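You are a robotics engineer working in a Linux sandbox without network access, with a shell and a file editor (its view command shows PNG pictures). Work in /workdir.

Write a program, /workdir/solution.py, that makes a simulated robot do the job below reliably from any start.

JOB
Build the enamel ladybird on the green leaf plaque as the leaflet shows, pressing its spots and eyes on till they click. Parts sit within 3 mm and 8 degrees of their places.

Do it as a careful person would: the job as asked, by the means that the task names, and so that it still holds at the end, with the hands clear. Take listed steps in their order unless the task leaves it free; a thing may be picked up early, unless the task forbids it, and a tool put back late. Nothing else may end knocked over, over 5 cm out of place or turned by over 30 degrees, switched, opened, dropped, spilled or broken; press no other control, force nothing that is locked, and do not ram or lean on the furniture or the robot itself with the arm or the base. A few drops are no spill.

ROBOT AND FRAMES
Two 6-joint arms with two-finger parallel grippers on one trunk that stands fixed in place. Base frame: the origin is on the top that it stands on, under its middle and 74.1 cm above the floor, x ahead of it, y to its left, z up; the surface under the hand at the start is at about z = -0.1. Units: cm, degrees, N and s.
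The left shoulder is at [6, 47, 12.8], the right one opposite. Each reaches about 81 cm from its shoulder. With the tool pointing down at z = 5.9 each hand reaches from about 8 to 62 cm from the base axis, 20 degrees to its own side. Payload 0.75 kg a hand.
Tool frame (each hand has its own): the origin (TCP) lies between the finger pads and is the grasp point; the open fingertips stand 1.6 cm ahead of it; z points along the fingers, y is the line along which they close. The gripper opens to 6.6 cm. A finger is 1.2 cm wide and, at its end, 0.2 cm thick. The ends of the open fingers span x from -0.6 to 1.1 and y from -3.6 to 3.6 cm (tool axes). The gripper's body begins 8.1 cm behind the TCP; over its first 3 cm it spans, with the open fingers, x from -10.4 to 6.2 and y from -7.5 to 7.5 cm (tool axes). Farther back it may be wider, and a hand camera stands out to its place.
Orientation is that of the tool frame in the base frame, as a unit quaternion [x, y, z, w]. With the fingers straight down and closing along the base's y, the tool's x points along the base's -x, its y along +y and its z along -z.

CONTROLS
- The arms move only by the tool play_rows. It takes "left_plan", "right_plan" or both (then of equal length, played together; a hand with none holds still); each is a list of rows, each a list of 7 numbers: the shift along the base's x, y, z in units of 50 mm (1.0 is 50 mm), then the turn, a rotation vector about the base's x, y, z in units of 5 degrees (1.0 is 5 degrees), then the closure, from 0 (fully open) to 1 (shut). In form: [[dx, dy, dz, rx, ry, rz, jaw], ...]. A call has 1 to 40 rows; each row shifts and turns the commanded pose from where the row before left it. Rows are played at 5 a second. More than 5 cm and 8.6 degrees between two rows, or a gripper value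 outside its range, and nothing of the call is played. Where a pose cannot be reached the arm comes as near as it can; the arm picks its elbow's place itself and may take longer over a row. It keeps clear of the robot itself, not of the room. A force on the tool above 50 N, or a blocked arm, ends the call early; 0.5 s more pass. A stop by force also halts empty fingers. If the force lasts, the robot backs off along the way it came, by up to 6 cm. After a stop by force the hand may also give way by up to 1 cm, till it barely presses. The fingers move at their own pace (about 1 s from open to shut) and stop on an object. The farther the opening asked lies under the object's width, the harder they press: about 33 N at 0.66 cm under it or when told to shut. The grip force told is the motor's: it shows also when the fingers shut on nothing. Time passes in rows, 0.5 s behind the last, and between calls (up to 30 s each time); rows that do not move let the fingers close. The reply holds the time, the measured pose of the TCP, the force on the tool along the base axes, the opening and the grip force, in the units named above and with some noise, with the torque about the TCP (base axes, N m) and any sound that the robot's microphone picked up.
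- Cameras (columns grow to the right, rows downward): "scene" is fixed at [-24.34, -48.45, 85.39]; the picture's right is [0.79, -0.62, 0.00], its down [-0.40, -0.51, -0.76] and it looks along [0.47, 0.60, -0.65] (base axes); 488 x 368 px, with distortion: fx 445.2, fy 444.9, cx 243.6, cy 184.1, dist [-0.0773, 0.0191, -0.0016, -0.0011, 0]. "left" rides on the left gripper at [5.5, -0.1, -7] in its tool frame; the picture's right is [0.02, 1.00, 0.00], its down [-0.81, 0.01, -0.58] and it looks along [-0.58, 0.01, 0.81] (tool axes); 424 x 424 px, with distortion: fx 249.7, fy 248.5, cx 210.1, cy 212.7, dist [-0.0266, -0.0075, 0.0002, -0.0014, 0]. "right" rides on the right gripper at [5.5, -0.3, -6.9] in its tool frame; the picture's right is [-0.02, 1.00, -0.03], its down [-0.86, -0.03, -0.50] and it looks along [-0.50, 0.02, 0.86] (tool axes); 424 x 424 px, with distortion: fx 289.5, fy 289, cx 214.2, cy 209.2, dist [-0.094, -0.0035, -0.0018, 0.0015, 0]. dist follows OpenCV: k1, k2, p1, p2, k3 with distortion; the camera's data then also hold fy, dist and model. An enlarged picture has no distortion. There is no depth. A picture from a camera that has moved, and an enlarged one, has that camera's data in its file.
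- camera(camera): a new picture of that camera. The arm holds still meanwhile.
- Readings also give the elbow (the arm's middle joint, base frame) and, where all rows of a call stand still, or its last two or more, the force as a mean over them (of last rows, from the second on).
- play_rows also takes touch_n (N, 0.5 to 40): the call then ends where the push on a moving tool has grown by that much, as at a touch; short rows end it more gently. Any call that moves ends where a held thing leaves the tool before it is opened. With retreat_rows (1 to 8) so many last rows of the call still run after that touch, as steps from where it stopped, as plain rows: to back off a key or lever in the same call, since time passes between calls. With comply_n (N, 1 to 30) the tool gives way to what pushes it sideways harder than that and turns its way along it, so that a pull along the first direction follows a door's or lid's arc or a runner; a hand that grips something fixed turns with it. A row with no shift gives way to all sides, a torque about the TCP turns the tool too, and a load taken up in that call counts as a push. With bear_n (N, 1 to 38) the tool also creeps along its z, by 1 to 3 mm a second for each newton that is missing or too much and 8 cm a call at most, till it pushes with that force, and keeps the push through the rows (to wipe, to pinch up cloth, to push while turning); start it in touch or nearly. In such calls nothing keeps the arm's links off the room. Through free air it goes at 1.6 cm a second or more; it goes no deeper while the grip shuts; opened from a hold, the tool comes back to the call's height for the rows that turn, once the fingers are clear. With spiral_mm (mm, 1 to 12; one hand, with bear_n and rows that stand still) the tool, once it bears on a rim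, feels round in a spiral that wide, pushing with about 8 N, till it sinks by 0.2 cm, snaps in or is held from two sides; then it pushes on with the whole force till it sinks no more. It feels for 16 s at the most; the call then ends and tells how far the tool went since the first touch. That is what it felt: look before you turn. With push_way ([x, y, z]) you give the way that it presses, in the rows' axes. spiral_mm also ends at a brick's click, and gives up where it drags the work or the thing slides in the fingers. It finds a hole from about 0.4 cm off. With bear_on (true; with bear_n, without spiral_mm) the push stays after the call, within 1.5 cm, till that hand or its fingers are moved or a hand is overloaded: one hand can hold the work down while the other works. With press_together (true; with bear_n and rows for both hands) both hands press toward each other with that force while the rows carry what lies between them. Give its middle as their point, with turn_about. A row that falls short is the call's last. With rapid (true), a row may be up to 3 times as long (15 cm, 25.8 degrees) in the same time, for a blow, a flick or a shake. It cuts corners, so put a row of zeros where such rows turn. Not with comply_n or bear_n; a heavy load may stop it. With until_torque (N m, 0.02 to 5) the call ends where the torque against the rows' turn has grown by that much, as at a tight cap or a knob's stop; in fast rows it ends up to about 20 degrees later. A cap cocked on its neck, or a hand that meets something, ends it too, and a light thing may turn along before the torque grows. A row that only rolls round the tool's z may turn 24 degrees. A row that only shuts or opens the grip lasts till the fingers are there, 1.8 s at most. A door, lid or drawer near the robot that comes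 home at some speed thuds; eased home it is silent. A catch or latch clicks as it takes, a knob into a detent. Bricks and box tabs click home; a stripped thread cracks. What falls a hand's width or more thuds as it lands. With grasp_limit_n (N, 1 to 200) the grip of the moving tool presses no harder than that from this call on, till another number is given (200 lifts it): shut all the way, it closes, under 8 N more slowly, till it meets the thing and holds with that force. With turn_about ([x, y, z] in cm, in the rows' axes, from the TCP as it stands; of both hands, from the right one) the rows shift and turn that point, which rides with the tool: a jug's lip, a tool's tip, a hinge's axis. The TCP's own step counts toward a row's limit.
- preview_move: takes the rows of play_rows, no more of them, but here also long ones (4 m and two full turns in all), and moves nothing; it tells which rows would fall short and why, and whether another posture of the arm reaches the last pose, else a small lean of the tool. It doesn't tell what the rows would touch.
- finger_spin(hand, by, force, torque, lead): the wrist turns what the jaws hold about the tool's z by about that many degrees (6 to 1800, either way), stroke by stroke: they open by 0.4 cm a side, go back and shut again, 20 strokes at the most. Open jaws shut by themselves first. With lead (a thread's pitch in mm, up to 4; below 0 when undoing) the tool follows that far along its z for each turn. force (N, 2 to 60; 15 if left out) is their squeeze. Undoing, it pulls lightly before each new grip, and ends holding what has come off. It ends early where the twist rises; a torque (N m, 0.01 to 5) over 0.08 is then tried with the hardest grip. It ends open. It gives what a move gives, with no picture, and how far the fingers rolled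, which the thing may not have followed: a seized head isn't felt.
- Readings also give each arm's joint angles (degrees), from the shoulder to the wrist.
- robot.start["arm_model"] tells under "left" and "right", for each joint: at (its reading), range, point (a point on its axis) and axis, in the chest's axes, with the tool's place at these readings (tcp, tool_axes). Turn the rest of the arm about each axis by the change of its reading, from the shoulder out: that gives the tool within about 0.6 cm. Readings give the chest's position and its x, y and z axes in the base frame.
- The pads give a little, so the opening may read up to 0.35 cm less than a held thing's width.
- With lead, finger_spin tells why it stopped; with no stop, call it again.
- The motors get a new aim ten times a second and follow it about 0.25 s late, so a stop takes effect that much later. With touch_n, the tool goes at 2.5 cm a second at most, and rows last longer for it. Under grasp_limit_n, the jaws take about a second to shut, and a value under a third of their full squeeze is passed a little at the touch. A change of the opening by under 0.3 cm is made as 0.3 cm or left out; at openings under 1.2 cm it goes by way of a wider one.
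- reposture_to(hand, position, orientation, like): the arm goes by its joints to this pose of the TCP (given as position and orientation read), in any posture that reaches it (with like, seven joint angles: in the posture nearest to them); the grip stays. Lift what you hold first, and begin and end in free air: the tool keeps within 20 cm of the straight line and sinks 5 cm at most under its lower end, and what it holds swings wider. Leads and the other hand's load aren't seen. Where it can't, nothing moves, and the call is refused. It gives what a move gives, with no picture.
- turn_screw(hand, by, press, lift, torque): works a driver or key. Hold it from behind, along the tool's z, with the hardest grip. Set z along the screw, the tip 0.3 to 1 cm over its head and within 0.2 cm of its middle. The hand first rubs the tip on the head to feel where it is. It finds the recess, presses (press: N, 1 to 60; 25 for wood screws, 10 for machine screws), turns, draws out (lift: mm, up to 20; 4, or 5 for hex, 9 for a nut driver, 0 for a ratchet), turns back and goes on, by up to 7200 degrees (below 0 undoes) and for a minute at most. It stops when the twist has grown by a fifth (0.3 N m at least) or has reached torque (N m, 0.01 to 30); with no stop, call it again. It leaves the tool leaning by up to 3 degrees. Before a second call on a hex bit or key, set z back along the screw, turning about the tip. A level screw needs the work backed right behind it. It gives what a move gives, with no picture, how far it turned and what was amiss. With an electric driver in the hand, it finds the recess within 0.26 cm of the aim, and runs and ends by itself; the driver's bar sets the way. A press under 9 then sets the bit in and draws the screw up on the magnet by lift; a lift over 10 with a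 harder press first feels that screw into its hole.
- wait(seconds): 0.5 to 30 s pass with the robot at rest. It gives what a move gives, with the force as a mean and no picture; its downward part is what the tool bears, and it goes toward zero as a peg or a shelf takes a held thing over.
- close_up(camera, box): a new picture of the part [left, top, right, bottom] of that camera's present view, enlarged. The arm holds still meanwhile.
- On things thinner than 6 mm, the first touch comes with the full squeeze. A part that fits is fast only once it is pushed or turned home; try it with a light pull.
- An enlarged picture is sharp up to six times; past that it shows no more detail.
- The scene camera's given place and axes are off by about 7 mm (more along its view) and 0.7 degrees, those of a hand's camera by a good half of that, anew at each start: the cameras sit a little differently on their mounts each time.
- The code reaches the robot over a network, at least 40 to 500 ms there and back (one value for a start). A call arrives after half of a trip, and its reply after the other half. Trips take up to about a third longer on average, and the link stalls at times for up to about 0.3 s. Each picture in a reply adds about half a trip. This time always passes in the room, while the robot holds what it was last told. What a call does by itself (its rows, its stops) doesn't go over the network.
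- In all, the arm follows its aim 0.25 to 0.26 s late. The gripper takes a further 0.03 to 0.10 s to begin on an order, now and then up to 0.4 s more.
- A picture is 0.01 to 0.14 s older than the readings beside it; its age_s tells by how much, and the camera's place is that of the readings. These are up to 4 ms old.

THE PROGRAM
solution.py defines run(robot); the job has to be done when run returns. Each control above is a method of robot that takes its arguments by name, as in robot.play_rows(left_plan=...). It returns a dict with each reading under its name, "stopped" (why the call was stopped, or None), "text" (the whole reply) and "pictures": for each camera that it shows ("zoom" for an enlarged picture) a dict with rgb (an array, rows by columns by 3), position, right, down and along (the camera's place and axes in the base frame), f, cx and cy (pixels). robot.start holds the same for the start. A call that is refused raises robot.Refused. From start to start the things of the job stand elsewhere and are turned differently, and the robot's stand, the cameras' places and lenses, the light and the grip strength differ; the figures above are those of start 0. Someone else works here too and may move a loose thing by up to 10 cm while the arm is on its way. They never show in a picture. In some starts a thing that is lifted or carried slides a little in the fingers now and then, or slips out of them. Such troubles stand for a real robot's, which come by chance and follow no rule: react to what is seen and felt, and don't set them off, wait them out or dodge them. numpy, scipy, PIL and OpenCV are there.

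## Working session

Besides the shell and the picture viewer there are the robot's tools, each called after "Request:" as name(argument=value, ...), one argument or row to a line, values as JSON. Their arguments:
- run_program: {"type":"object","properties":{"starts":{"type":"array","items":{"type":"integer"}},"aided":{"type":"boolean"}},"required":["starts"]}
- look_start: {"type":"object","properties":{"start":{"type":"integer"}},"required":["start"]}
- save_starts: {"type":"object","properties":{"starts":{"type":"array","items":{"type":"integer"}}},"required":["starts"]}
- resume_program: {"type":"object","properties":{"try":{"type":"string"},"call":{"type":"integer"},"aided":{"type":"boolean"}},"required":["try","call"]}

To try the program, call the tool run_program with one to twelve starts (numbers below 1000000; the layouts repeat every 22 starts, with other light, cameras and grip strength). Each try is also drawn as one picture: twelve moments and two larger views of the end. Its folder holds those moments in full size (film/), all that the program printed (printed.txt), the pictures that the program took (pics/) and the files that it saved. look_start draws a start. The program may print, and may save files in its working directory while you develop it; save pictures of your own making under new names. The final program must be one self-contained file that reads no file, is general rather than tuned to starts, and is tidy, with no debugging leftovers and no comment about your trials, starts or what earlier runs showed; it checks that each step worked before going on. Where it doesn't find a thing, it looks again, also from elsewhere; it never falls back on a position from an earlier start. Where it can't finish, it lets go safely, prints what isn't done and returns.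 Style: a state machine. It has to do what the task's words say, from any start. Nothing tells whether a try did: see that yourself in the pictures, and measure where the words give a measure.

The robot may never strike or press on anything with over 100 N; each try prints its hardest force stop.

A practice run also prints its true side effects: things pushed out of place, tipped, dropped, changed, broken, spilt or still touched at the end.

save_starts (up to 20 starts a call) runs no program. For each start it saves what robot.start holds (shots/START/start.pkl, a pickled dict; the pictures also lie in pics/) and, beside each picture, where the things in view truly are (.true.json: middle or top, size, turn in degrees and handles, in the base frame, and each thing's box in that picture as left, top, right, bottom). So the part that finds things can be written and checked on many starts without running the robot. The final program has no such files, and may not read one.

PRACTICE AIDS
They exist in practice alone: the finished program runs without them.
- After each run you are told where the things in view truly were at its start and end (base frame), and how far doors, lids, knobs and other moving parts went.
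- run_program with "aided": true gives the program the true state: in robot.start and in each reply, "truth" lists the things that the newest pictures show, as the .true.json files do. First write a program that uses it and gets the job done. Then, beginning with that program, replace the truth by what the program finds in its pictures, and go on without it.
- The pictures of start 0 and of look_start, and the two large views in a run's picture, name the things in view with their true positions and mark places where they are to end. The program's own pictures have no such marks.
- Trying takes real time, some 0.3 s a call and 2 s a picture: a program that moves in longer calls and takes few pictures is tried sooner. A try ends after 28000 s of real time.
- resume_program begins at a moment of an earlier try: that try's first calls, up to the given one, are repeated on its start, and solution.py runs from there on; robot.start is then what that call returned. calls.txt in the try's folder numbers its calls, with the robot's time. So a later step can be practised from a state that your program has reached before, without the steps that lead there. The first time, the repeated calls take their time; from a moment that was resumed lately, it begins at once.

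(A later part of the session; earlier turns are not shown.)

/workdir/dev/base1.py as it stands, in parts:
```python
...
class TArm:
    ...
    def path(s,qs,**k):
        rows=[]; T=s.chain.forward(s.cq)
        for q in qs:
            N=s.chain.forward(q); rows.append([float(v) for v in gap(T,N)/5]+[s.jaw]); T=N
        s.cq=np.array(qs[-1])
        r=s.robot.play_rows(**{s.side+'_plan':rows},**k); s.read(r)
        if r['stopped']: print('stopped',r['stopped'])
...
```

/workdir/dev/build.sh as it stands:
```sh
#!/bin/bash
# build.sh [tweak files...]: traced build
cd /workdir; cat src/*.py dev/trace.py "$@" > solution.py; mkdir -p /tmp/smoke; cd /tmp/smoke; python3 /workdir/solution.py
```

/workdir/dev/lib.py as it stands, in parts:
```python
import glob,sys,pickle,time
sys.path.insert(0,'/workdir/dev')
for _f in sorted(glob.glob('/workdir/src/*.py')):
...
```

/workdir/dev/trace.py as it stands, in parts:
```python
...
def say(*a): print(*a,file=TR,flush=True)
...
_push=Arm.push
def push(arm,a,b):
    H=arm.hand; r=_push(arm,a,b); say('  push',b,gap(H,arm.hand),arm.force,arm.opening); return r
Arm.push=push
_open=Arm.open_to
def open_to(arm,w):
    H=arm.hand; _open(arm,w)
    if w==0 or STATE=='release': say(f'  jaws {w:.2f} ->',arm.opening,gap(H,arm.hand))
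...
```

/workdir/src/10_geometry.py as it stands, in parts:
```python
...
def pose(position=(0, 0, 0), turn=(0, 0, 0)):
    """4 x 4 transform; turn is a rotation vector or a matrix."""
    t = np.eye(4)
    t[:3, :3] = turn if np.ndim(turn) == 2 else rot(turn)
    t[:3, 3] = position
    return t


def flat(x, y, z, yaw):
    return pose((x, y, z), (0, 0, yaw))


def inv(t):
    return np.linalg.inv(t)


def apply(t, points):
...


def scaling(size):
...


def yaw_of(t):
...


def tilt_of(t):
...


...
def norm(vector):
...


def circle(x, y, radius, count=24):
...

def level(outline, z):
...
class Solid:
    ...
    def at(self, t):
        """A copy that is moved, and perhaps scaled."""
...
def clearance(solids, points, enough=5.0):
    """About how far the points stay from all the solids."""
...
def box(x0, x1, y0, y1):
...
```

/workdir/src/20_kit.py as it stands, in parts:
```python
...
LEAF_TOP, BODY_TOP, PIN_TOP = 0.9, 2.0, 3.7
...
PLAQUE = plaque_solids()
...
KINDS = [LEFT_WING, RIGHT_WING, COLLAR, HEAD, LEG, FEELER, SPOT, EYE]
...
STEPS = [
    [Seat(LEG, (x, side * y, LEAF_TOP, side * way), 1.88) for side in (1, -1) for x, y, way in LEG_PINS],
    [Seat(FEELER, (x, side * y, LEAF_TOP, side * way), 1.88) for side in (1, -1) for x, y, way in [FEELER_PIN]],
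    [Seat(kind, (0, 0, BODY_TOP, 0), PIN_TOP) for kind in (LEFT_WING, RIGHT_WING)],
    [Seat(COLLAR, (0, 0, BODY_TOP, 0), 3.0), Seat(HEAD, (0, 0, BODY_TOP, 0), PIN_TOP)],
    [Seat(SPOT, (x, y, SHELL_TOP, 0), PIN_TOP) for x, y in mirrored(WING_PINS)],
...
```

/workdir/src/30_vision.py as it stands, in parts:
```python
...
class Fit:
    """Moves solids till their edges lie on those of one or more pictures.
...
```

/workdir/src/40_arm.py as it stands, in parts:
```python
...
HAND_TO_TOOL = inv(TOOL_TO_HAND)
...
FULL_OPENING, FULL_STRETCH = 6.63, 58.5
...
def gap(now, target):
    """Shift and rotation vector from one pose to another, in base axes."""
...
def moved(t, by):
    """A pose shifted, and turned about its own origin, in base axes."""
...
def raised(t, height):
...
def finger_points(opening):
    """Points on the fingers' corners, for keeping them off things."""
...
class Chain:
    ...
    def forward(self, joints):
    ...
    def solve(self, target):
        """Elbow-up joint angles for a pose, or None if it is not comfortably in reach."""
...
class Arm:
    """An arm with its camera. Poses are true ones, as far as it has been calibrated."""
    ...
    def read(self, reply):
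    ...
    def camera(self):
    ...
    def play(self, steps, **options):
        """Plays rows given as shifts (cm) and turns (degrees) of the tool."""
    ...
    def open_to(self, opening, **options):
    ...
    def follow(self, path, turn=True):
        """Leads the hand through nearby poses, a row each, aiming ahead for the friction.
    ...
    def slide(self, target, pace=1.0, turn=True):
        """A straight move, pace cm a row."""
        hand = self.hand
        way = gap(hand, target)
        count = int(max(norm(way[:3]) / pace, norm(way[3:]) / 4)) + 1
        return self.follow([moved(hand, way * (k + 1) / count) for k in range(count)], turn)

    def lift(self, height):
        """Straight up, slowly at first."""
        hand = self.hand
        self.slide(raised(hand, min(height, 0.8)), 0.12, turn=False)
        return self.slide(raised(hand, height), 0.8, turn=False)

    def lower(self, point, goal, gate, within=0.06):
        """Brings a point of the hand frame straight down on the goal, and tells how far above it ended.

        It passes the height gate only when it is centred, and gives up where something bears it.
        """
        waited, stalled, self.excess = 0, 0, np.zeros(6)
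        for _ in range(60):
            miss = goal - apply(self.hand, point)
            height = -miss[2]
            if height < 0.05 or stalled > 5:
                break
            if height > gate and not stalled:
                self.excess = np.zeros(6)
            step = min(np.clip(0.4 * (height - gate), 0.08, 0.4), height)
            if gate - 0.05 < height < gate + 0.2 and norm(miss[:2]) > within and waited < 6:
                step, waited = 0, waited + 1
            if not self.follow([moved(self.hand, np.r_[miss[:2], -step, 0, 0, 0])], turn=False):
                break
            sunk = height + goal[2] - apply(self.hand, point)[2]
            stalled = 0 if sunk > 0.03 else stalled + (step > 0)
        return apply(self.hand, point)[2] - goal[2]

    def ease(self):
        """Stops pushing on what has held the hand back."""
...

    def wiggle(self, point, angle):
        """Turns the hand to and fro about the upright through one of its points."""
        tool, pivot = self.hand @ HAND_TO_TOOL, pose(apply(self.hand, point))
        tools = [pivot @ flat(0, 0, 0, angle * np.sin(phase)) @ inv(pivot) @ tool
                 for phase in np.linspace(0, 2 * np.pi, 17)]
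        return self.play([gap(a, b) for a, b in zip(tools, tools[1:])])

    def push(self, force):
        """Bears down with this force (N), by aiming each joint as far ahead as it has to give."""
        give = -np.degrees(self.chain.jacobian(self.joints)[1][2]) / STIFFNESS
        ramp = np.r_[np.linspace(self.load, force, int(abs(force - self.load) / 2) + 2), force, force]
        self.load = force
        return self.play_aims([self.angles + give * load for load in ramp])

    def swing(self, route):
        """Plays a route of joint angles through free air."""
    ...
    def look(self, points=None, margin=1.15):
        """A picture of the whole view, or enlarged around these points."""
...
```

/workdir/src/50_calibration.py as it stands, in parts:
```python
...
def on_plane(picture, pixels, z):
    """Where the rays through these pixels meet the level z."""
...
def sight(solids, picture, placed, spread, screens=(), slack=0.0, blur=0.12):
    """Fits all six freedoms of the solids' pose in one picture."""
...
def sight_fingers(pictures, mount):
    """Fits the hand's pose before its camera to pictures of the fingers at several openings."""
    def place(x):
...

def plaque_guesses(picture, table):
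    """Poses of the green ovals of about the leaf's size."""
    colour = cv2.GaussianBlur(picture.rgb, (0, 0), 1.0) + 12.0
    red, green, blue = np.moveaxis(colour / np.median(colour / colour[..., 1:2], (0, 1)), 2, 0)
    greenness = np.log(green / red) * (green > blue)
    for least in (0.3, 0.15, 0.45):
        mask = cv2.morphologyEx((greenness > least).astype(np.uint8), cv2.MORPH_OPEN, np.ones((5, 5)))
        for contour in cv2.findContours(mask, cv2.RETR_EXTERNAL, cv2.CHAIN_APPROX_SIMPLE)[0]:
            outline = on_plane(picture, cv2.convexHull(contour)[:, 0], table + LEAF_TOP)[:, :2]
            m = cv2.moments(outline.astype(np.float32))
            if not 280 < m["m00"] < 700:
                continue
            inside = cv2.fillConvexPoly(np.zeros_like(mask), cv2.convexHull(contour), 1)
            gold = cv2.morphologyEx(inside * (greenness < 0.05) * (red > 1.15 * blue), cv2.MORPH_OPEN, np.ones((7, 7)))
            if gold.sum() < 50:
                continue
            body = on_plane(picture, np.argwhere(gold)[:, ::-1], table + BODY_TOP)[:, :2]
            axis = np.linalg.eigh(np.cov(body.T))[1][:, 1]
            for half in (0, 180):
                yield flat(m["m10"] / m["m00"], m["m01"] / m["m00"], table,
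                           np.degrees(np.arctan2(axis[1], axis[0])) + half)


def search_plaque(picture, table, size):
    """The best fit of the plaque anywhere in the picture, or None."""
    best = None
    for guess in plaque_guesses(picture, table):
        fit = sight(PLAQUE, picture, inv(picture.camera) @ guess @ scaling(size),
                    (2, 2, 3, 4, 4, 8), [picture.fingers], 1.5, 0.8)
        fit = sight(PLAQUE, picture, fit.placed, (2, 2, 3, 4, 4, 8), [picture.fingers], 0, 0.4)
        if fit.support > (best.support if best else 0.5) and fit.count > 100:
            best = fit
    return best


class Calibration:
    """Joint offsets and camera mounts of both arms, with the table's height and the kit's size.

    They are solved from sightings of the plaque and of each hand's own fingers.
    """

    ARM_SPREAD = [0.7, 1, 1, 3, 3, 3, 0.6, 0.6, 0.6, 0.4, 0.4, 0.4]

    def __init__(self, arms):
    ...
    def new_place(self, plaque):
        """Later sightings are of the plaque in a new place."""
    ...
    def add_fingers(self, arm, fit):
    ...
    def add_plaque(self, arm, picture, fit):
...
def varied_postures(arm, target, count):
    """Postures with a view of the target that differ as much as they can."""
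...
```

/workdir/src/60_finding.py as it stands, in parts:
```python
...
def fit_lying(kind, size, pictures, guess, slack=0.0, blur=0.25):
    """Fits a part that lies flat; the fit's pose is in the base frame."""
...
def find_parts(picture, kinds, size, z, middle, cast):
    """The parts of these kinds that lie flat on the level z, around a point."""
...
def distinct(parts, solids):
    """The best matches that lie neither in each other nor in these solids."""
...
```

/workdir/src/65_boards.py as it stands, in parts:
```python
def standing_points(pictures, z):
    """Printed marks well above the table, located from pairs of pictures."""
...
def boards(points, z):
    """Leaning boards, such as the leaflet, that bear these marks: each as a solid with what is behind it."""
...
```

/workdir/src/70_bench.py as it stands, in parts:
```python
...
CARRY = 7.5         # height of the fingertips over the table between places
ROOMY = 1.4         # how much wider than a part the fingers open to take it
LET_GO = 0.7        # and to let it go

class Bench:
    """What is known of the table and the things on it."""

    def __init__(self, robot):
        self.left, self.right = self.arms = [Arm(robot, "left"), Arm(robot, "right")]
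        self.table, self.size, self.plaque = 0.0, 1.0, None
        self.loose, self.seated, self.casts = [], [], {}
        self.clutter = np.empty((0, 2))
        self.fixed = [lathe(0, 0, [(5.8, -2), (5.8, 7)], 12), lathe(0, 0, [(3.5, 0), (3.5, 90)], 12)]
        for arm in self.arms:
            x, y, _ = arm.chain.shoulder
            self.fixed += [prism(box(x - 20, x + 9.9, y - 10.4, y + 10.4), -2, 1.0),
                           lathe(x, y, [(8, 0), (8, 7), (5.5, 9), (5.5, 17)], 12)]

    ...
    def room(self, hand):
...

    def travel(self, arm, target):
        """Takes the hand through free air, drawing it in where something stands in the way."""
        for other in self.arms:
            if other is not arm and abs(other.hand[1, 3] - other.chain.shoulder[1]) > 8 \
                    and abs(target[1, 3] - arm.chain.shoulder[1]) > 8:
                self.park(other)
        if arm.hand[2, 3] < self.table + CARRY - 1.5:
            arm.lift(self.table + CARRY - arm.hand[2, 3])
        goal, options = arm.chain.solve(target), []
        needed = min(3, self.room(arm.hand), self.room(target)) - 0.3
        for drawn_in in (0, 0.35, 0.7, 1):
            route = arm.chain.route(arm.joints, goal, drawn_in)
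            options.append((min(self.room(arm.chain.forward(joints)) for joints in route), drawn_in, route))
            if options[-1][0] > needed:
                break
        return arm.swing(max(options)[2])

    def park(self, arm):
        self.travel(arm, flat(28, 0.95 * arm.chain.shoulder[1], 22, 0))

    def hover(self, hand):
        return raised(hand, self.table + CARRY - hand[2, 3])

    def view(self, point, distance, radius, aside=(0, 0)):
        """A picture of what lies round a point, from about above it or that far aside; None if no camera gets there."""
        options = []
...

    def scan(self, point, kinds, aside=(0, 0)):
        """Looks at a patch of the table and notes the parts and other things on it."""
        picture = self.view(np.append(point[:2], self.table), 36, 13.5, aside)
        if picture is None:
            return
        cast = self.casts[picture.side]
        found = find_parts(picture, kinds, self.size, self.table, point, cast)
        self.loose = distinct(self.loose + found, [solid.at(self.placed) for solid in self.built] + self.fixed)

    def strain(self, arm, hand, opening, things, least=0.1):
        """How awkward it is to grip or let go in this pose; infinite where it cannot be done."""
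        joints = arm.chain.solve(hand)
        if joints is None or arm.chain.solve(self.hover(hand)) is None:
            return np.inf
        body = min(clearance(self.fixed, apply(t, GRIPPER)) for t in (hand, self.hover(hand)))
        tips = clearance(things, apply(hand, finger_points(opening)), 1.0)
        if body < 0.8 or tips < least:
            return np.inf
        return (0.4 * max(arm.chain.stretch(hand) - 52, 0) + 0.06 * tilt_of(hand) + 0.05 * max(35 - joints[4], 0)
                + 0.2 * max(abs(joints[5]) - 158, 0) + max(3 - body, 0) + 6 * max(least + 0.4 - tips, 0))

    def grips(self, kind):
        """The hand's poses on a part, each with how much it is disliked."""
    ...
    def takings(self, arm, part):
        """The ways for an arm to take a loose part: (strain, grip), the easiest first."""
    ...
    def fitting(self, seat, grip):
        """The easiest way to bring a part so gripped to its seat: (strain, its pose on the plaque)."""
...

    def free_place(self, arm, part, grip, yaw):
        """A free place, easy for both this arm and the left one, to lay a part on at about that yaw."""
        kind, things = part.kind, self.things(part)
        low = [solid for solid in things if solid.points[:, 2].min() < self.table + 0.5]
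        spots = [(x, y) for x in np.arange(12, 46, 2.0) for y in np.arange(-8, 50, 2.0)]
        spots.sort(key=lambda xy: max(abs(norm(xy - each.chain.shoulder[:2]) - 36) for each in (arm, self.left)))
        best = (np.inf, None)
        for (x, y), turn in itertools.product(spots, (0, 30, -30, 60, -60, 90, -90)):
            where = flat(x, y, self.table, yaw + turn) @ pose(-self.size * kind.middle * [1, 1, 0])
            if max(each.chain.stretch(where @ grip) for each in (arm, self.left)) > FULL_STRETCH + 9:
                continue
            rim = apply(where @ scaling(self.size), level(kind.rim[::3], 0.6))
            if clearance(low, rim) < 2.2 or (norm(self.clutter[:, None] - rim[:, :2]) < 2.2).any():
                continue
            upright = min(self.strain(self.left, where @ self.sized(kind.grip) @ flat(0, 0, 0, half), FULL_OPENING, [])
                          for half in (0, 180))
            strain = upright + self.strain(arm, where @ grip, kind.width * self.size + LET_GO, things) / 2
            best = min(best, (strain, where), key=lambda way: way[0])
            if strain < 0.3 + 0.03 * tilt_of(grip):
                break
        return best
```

```bash
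cd /workdir && cat > dev/ed.py <<'E'
def sub(path,a,b):
    s=open(path).read(); assert s.count(a)==1,(path,s.count(a),a); open(path,'w').write(s.replace(a,b))
def between(path,a,b,new):
    s=open(path).read(); i=s.index(a); j=s.index(b,i+1) if b else len(s); open(path,'w').write(s[:i]+new+s[j:])
E
python3 - <<'E'
import sys; sys.path.insert(0,'dev')
from ed import *
p='src/40_arm.py'
sub(p,'stalled > 5','stalled > 6')
between(p,'    def wiggle(','    def push(','''    def wiggle(self, point, angle):
        """Turns the hand to and fro about the upright through one of its points, still bearing down."""
        joints, pivot = self.joints, pose(apply(self.hand, point))
        tools = [pivot @ flat(0, 0, 0, angle * np.sin(phase)) @ inv(pivot) @ self.hand @ HAND_TO_TOOL
                 for phase in np.linspace(0, 2 * np.pi, 17)]
        if self.play([gap(a, b) for a, b in zip(tools, tools[1:])]):
            self.excess = self.excess + joints - self.joints

''')
sub(p,'''    def lift(self, height):
        """Straight up, slowly at first."""
        hand = self.hand
''','''    def lift(self, height):
        """Straight up, slowly at first."""
        self.ease()
        hand = self.hand
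''')
sub(p,'''        return self.follow([moved(hand, way * (k + 1) / count) for k in range(count)], turn)
''','''        done = self.follow([moved(hand, way * (k + 1) / count) for k in range(count)], turn)
        self.excess = np.zeros(6)
        return done
''')

p='src/50_calibration.py'
between(p,'def plaque_guesses','class Calibration','''def plaque_guesses(picture, table):
    """Poses of the green ovals of about the leaf's size, along the oval or along what is on it."""
    colour = cv2.GaussianBlur(picture.rgb, (0, 0), 1.0) + 12.0
    red, green, blue = np.moveaxis(colour / np.median(colour / colour[..., 1:2], (0, 1)), 2, 0)
    greenness = np.log(green / red) * (green > blue)
    for least in (0.3, 0.15, 0.45):
        mask = cv2.morphologyEx((greenness > least).astype(np.uint8), cv2.MORPH_OPEN, np.ones((5, 5)))
        for contour in cv2.findContours(mask, cv2.RETR_EXTERNAL, cv2.CHAIN_APPROX_SIMPLE)[0]:
            outline = on_plane(picture, cv2.convexHull(contour)[:, 0], table + LEAF_TOP)[:, :2]
            m = cv2.moments(outline.astype(np.float32))
            if not 280 < m["m00"] < 700:
                continue
            inside = cv2.fillConvexPoly(np.zeros_like(mask), cv2.convexHull(contour), 1)
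            warm = cv2.morphologyEx(inside * (greenness < 0.05) * (red > 1.15 * blue), cv2.MORPH_OPEN, np.ones((7, 7)))
            if warm.sum() < 50:
                continue
            body = on_plane(picture, np.argwhere(warm)[:, ::-1], table + BODY_TOP)[:, :2]
            for spread in (np.cov(body.T), [[m["mu20"], m["mu11"]], [m["mu11"], m["mu02"]]]):
                axis = np.linalg.eigh(spread)[1][:, 1]
                for half in (0, 180):
                    yield flat(m["m10"] / m["m00"], m["m01"] / m["m00"], table,
                               np.degrees(np.arctan2(axis[1], axis[0])) + half)


def search_plaque(picture, solids, table, size):
    """The best fit of the plaque, with what is built on it, anywhere in the picture; or None."""
    best = None
    for guess in plaque_guesses(picture, table):
        fit = sight(solids, picture, inv(picture.camera) @ guess @ scaling(size),
                    (2, 2, 3, 4, 4, 8), [picture.fingers], 1.5, 0.8)
        fit = sight(solids, picture, fit.placed, (2, 2, 3, 4, 4, 8), [picture.fingers], 0, 0.4)
        if fit.support > (best.support if best else 0.55) and fit.count > 100:
            best = fit
    return best


''')

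p='src/70_bench.py'
sub(p,'''class Bench:''','''class Hindered(Exception):
    """An arm cannot get where it has to."""


class Bench:''')
between(p,'    def travel(','    def park(','''    def travel(self, arm, target):
        """Takes the hand through free air, drawing it in where something stands in the way."""
        for other in self.arms:
            if other is not arm and abs(other.hand[1, 3] - other.chain.shoulder[1]) > 8 \\
                    and (abs(target[1, 3] - arm.chain.shoulder[1]) > 8 or target[1, 3] * other.hand[1, 3] > 0):
                self.park(other)
        goal, needed = arm.chain.solve(target), min(3, self.room(arm.hand), self.room(target)) - 0.3
        for ways in () if goal is None else ((0, 0.35, 0.7, 1), (0.7, 1), (1,)):
            self.rise(arm)
            options = []
            for drawn_in in ways:
                route = arm.chain.route(arm.joints, goal, drawn_in)
                options.append((min(self.room(arm.chain.forward(joints)) for joints in route), drawn_in, route))
                if options[-1][0] > needed:
                    break
            self.trail = [arm.chain.forward(joints)[:3, 3] for joints in max(options)[2]]
            if arm.swing(max(options)[2]):
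                return
        raise Hindered(f"the {arm.side} hand does not get to {target[:3, 3].round()}")

    def rise(self, arm):
        if arm.hand[2, 3] < self.table + CARRY - 1:
            arm.lift(self.table + CARRY - arm.hand[2, 3])

''')
sub(p,'''self.loose, self.seated, self.casts = [], [], {}''','''self.loose, self.seated, self.trail, self.casts = [], [], [], {}''')
sub(p,'''        for arm in self.arms:
            for yaw, lean in itertools.product(range(-180, 180, 30), (15, 0, -15)):''','''        for arm in (arm for arm in self.arms if not arm.holding):
            for yaw, lean in itertools.product(range(-180, 180, 30), (15, 0, -15, -30)):''')
between(p,'    def scan(','    def strain(','''    def scan(self, point, kinds, aside=(0, 0), levels=(0,)):
        """Looks at a patch of the table and notes the parts that lie there, at these heights."""
        picture = self.view(np.append(point[:2], self.table), 36, 13.5, aside)
        if picture is None:
            return
        found = [part for z in levels for part in find_parts(
            picture, kinds, self.size, self.table + z * self.size, point, self.casts[picture.side])]
        self.loose = distinct(self.loose + found, [solid.at(self.placed) for solid in self.built] + self.fixed)

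''')
E
cat > src/80_job.py <<'E'


# ---------------------------------------------------------------- the job

SNAP_TRAVEL = 0.13      # how far a spot or an eye sinks as it clicks
HARDEST_PRESS = 36


class Job:
    """The state machine: each state is a method that returns the next one."""

    def __init__(self, robot):
        self.robot, self.bench = robot, Bench(robot)
        self.calibration = Calibration(self.bench.arms)
        self.todo = [seat for step in STEPS for seat in step]
        self.tries = collections.Counter()
        self.arm = self.part = self.grip = self.gripped = self.held = self.aside = None

    def run(self):
        state = self.prepare
        while state:
            try:
                state = state()
            except (Hindered, self.robot.Refused) as trouble:
                print("Trouble:", trouble)
                state = None if state == self.finish else self.finish

    @property
    def seat(self):
        return self.todo[0]

    @property
    def width(self):
        return self.part.kind.width * self.bench.size

    def tried(self, what, most):
        """Counts a try at the present seat, and tells whether there have been too many."""
        self.tries[what, self.seat] += 1
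        return self.tries[what, self.seat] > most

    # ---- getting ready

    def prepare(self):
        """Clears the view, and finds each hand's fingers in its own camera."""
        for arm in self.bench.arms:
            self.bench.park(arm)
            pictures = []
            for opening in (3.5, 1.5, FULL_OPENING):
                arm.open_to(opening)
                reach = opening / 2 + 1.3
                pictures.append(arm.look(apply(arm.hand, level(box(-1.5, 1.5, -reach, reach), 1))))
            fit = sight_fingers(pictures, arm.mount)
            if fit.support > 0.45:
                self.calibration.add_fingers(arm, fit)
        return self.find_plaque

    def find_plaque(self):
        bench, arm = self.bench, self.bench.left
        for x, y, yaw in ((28, 17, 0), (24, 30, -30), (30, 45, 0), (18, 8, -30), (34, 22, -60)):
            bench.travel(arm, flat(x, y, 28, yaw))
            picture = arm.look()
            fit = search_plaque(picture, PLAQUE, bench.table, bench.size)
            if fit:
                self.calibration.new_place(picture.camera @ fit.placed)
                self.calibration.add_plaque(arm, picture, fit)
                return self.calibrate
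        return self.finish

    def calibrate(self):
        """Looks at the plaque from many postures, to learn where the hands truly are."""
        bench, calibration = self.bench, self.calibration
        for arm, count in ((bench.left, 10), (bench.right, 7)):
            for k, joints in enumerate(varied_postures(arm, calibration.plaque[:3, 3], count)):
                bench.travel(arm, arm.chain.forward(joints))
                placed = calibration.plaque @ scaling(calibration.size)
                picture = arm.look(apply(placed, PLAQUE[0].points), 1.3 if k < 2 else 1.0)
                fit = sight(PLAQUE, picture, inv(picture.camera) @ placed, (3, 3, 3, 4, 4, 4), [picture.fingers],
                            5 if k < 3 else 2, 0.6)
                fit = sight(PLAQUE, picture, fit.placed, (3, 3, 3, 6, 6, 6), [picture.fingers], 0, 0.2)
                if fit.support > 0.6:
                    calibration.add_plaque(arm, picture, fit)
        bench.table, bench.size, bench.plaque = calibration.table, calibration.size, calibration.plaque
        return self.survey

    def survey(self):
        """Finds the leaflets, to keep clear of them, and then the parts."""
        bench, pictures = self.bench, []
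        for arm, ys in ((bench.right, (-8, -18, -30, -42)), (bench.left, (42, 30, 20, 10))):
            for y in ys:
                bench.travel(arm, flat(34 - abs(y - arm.chain.shoulder[1]) / 4, y, 25, 0))
                pictures.append(arm.look())
            bench.casts[arm.side] = np.median([p.rgb[:160:4, ::4] + 10.0 for p in pictures[-4:]], (0, 1, 2))
        bench.fixed += boards(standing_points(pictures, bench.table), bench.table)
        for y, x in itertools.product((52, 34, 16, -2, -20), (16, 35, 54)):
            bench.scan(np.array([x, y]), KINDS)
        return self.choose

    # ---- fetching a part

    def choose(self):
        """Settles which part goes on next, and whether it has to be laid somewhere easier first."""
        if not self.todo or self.tried("choose", 14):
            return self.finish
        bench, seat = self.bench, self.seat
        wanted = sum(other.kind is seat.kind for other in self.todo)
        parts = sorted((part for part in bench.loose if part.kind is seat.kind), key=lambda part: -part.score)[:wanted]
        if not parts:
            return self.search
        fittings = {}
        for grip, dislike in bench.grips(seat.kind):
            if self._posture(grip) not in fittings:
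                fittings[self._posture(grip)] = bench.fitting(seat, grip)[0], dislike, grip
        easiest = min(strain + dislike for strain, dislike, _ in fittings.values())
        ways = [(strain + fittings[self._posture(grip)][0], part, grip)
                for part in parts for strain, grip in bench.takings(bench.left, part)]
        strain, self.part, self.grip = min(ways, key=lambda way: way[0], default=(np.inf, None, None))
        self.arm, self.aside = bench.left, None
        if strain > 1.5 * easiest + (1.2 if not self.tries["relay", seat] else 9):
            ways = [(way[0] + 0.5 * (arm is bench.right), arm, part, way[1])
                    for arm in bench.arms for part in parts for way in bench.takings(arm, part)]
            for _, arm, part, grip in sorted(ways, key=lambda way: way[0])[:8]:
                aside = bench.free_place(arm, part, grip)
                if aside is not None:
                    self.arm, self.part, self.grip, self.aside = arm, part, grip, aside
                    return self.pick
        return self.pick if strain < np.inf else self.search

    def _posture(self, grip):
        """What matters of a grip when the part is fitted."""
        return round(grip[2, 0], 2), 0 if self.seat.kind.round else round(yaw_of(grip)) % 360

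    def search(self):
        """Looks the table over again, from other places, for the kind of part that is due."""
        if self.tried("search", 3):
            return self.finish
        bench, kind = self.bench, self.seat.kind
        shift = 6 * self.tries["search", self.seat] - 12
        known = sum(part.kind is kind for part in bench.loose)
        for y, x in itertools.product((16, 34, -2, 52, -20), (35, 16, 54)):
            bench.scan(np.array([x, y]) + shift, [kind], (-8, shift))
            if sum(part.kind is kind for part in bench.loose) > known:
                break
        return self.choose

    def _sight_loose(self, slack):
        """Looks at the part from where the hand is; tells how far off it lay, infinite if it is gone."""
        part, arm = self.part, self.arm
        picture = arm.look(apply(part.placed, part.kind.points), 1.2 + (0.8 + 2 * slack) / np.ptp(part.kind.rim))
        fit = fit_lying(part.kind, part.size, [picture], part.pose, slack, 0.15)
        if fit.support < 0.6:
            return np.inf
        before, part.pose = part.middle, fit.pose
        return norm(part.middle - before)

    def pick(self):
        bench, arm, part = self.bench, self.arm, self.part
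        bench.travel(arm, bench.hover(part.pose @ self.grip))
        arm.open_to(self.width + ROOMY)
        off = self._sight_loose(1.0)
        if off > 0.6:
            return self.relocate if off == np.inf else self.choose
        for height in (2.8, 2.0):
            arm.slide(raised(part.pose @ self.grip, height), 0.7 if height > 2 else 0.2)
        if self._sight_loose(0.4) > 0.6:
            return self.relocate
        arm.lower(np.zeros(3), (part.pose @ self.grip)[:3, 3], 1.0, 0.12)
        arm.ease()
        off = self._sight_loose(0.3)
        miss = gap(part.pose @ self.grip, arm.hand)[:3]
        if off > 0.4 or miss[2] > 0.2:
            return self.relocate
        arm.open_to(0)
        miss[2] = gap(part.pose @ self.grip, arm.hand)[2]
        self.held = self.gripped = pose(-arm.hand[:3, :3].T @ miss * [1, 0, 1]) @ inv(self.grip)
        if not -0.5 < arm.opening - self.width < 0.2:
            arm.open_to(self.width + ROOMY)
            return self.relocate
        bench.loose.remove(part)
        bench.trail = [part.middle]
        bench.rise(arm)
        if not self._sight_held():
            return self.slipped
        return self.fit if self.aside is None else self.lay_aside

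    def _sight_held(self):
        """Finds how the part sits in the fingers; tells whether it still sits well."""
        arm, part = self.arm, self.part
        if not arm.holding or not -0.5 < arm.opening - self.width < 0.2:
            return False
        part.pose = arm.hand @ self.held
        picture = arm.look(apply(part.placed, part.kind.points), 1.15 + 1.2 / np.ptp(part.kind.rim))
        pads = self.grip @ pose((0, 0, 0.3))

        def fitted(spread, slack):
            fit = Fit(part.kind.solids, [picture], lambda x: [inv(arm.mount) @ held(x) @ scaling(part.size)],
                      (*spread, 0.01 if part.kind.round else 0.3), [[picture.fingers]], slack, 0.06 + slack / 5)
            return fit.support, held(fit.x)

        def held(x):
            return self.gripped @ pads @ pose(x[:3], x[3:]) @ inv(pads)

        support, self.held = fitted((0.3, 0.03, 0.03, 0.3, 0.5), 0.3)
        slid_support, slid = fitted((0.6, 0.05, 0.6, 1, 10), 1.2)
        shift = norm(apply(slid, part.kind.points) - apply(self.gripped, part.kind.points)).max()
        if slid_support > support + 0.1 or (slid_support > support - 0.03 and shift > 0.3):
            support, self.held, self.gripped = slid_support, slid, slid
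        return support > 0.6 and tilt_of(self.grip @ self.held) < 10

    def relocate(self):
        """The part is not where it was: looks round that place."""
        bench = self.bench
        bench.loose = [part for part in bench.loose if norm(part.middle - self.part.middle) > 6]
        bench.rise(self.arm)
        bench.scan(self.part.middle, KINDS)
        return self.choose

    def slipped(self):
        """The part has left the fingers, or sits so badly in them that it has to be taken anew."""
        if not self.arm.holding:
            return self.lost
        self.aside = self.bench.free_place(self.arm, self.part, self.grip)
        return self.finish if self.aside is None else self.lay_aside

    def lost(self):
        """Looks for the part along the way that it was last carried."""
        bench, kind = self.bench, self.part.kind
        known, looked = sum(part.kind is kind for part in bench.loose), []
        for point in bench.trail[::-1]:
            if all(norm(point - other) > 9 for other in looked):
                looked.append(point)
                bench.scan(point, [kind], levels=(0, LEAF_TOP))
                if sum(part.kind is kind for part in bench.loose) > known:
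                    break
        return self.choose

    def lay_aside(self):
        bench, arm, part = self.bench, self.arm, self.part
        bench.travel(arm, bench.hover(self.aside @ self.grip))
        if not arm.holding:
            return self.lost
        for height in (2.5, 1.5):
            arm.slide(raised(self.aside @ self.grip, height), 0.7 if height > 2 else 0.2)
        under = part.kind.middle * [1, 1, 0] * bench.size
        arm.lower(apply(self.held, under), apply(self.aside, under), -1)
        arm.ease()
        if not arm.holding:
            return self.lost
        part.pose = arm.hand @ self.held
        part.pose, part.score = flat(*part.pose[:2, 3], bench.table, yaw_of(part.pose)), 2.0
        arm.open_to(self.width + ROOMY)
        bench.rise(arm)
        bench.loose.append(part)
        self.tries["relay", self.seat] += 1
        return self.choose

    # ---- building

    def _sight_plaque(self):
        """Finds the plaque anew around the seat, as the hand's camera now has it."""
        bench, arm, seat = self.bench, self.arm, self.seat
        around = np.vstack([hole + level(circle(0, 0, 3.5, 8), 0) for hole in seat.kind.holes])
        picture = arm.look(apply(bench.placed @ seat.pose, around))
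        screens = [picture.fingers]
        if arm.holding:
            screens.append((seat.kind.solids, inv(arm.mount) @ self.held @ scaling(bench.size), 0.08))
        pivot = pose(apply(seat.pose, seat.kind.holes.mean(0)) * bench.size)

        def where(x):
            return raised(bench.plaque, bench.table - bench.plaque[2, 3]) @ pivot @ flat(*x) @ inv(pivot)

        fit = Fit(bench.built, [picture], lambda x: [inv(picture.camera) @ where(x) @ scaling(bench.size)],
                  (0.3, 0.3, 0.04, 0.5), [screens], 0.5, 0.12)
        if fit.support > 0.5:
            bench.plaque = where(fit.x)
        return fit.support > 0.5

    def follow_plaque(self):
        """The plaque is not where it was: looks for it with a free hand's camera."""
        bench = self.bench
        if self.tried("plaque", 4):
            return self.finish
        for shift in ((0, 0, 0), (0, 8, 0), (0, -8, 0), (-8, 0, 0), (8, 0, 0)):
            picture = bench.view(bench.plaque[:3, 3] + shift, 42, 24)
            fit = picture and search_plaque(picture, bench.built, bench.table, bench.size)
            if fit:
                found = picture.camera @ fit.placed
                bench.plaque = flat(*found[:2, 3], bench.table, yaw_of(found))
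                break
        return self.fit if self.arm.holding else self.choose

    def fit(self):
        """Brings the part's holes over their pins and lowers it on them."""
        bench, arm, seat, kind = self.bench, self.arm, self.seat, self.seat.kind
        strain, where = bench.fitting(seat, self.grip)
        if strain == np.inf:
            return self.slipped
        pin, holes = seat.pin * bench.size, kind.holes.mean(0) * bench.size
        bench.travel(arm, bench.hover(bench.plaque @ where @ self.grip))
        for heights in ((1.6, 0.9, 0.75, 0.6), ()):
            if not self._sight_held():
                return self.slipped
            if not self._sight_plaque():
                return self.follow_plaque
            for height in heights:
                target = raised(bench.plaque @ where @ inv(self.held), pin + height)
                if height > 0.8 or abs(gap(arm.hand, target)[3:]).max() > 0.6:
                    arm.slide(target, 0.5 if height > 1 else 0.15)
        things = [solid.at(bench.placed) for solid in bench.built]
        tips = apply(bench.plaque @ where @ inv(self.held), finger_points(self.width))
        short = SNAP_TRAVEL * kind.round
        while clearance(things, tips + [0, 0, short]) < 0.03 and short < pin / 2:
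            short += 0.03
        point, goal = apply(self.held, holes), apply(bench.plaque @ where, holes) + [0, 0, short]
        arm.clicked = False
        for angle in (2, 3.5, 0):
            height = short + arm.lower(point, goal, pin - short)
            binds = angle and not kind.round and short + 0.18 < height < pin - 0.25
            if binds:
                arm.wiggle(point, angle if len(kind.holes) == 1 else angle / 2)
            arm.ease()
            if not binds:
                break
        if height > pin - 0.25 and arm.holding:
            bench.rise(arm)
            return self.slipped if self.tried("fit", 1) else self.fit
        return self.press if kind.round else self.release

    def _press_on(self, travel):
        """Bears down harder and harder till there is a click, or the hand has sunk that far."""
        arm, z = self.arm, self.arm.hand[2, 3]
        for force in range(8, HARDEST_PRESS + 1, 4):
            if arm.clicked or z - arm.hand[2, 3] > travel or norm(arm.force) > 42 or not arm.push(force):
                break
        arm.push(0)
        return arm.clicked

    def press(self):
        """Presses a spot or an eye on with the fingers that hold it."""
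        return self.release if self._press_on(0.4) else self.press_top

    def press_top(self):
        """Presses it with the tips of the shut fingers, which cannot slide past it."""
        bench, arm, seat = self.bench, self.arm, self.seat
        arm.open_to(self.width + LET_GO)
        arm.lift(2.5)
        arm.open_to(0)
        edge = np.array([-0.4 * np.clip(6 * arm.hand[2, 0], -1, 1), 0, 0])
        arm.lower(edge, apply(bench.placed @ seat.pose, (0, 0, seat.kind.height - SNAP_TRAVEL)), 0.6, 0.1)
        arm.ease()
        self._press_on(0.5)
        bench.rise(arm)
        return self.check

    def release(self):
        self.arm.open_to(self.width + LET_GO)
        self.bench.rise(self.arm)
        return self.check

    def check(self):
        """Looks whether the part sits in its place."""
        bench, arm, seat = self.bench, self.arm, self.seat
        arm.open_to(FULL_OPENING)
        bench.seated.append(seat)
        self._sight_plaque()
        bench.seated.remove(seat)
        picture = arm.look(apply(bench.placed @ seat.pose, seat.kind.points), 1.4)
        placed = inv(picture.camera) @ bench.placed
        fit = sight(seat.kind.solids, picture, placed @ seat.pose, (0.05, 0.05, 0.5, 3, 3, 3),
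                    [picture.fingers, (bench.built, placed, -0.02)], 0.5, 0.2)
        if fit.support < 0.55:
            bench.trail = [arm.hand[:3, 3]]
            return self.lost
        bench.seated.append(seat)
        self.todo.remove(seat)
        return self.choose

    def finish(self):
        for arm in self.bench.arms:
            self.bench.park(arm)
        if self.todo:
            print("Not done:", ", ".join(seat.kind.name for seat in self.todo))


def run(robot):
    Job(robot).run()
E
python3 - <<'E'
import sys; sys.path.insert(0,'/workdir/dev')
from ed import *
p='/workdir/src/70_bench.py'
sub(p,'''    def free_place(self, arm, part, grip, yaw):
        """A free place, easy for both this arm and the left one, to lay a part on at about that yaw."""
        kind, things = part.kind, self.things(part)
''','''    def free_place(self, arm, part, grip):
        """A free place to lay a part on, easy for both this arm and the left one; or None."""
        kind, things = part.kind, self.things(part)
        yaw = -yaw_of(grip) if kind.round else yaw_of(part.pose)
''')
sub(p,'''                break
        return best
''','''                break
        return best[1]
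''')
p='/workdir/dev/trace.py'
sub(p,"""def push(arm,a,b):
    H=arm.hand; r=_push(arm,a,b); say('  push',b,gap(H,arm.hand),arm.force,arm.opening); return r""","""def push(arm,b):
    H=arm.hand; r=_push(arm,b); say('  push',b,gap(H,arm.hand)[:3],arm.force,arm.opening); return r
_wig=Arm.wiggle
def wig(arm,*a):
    H=arm.hand; _wig(arm,*a); say('  WIGGLE',gap(H,arm.hand))
Arm.wiggle=wig""")
sub(p,"""def open_to(arm,w):
    H=arm.hand; _open(arm,w)""","""def open_to(arm,w,**k):
    H=arm.hand; _open(arm,w,**k)""")
E
cd /workdir; dev/build.sh; grep -n "park" src/70_bench.py
```

```text
54:                self.park(other)
73:    def park(self, arm):
```

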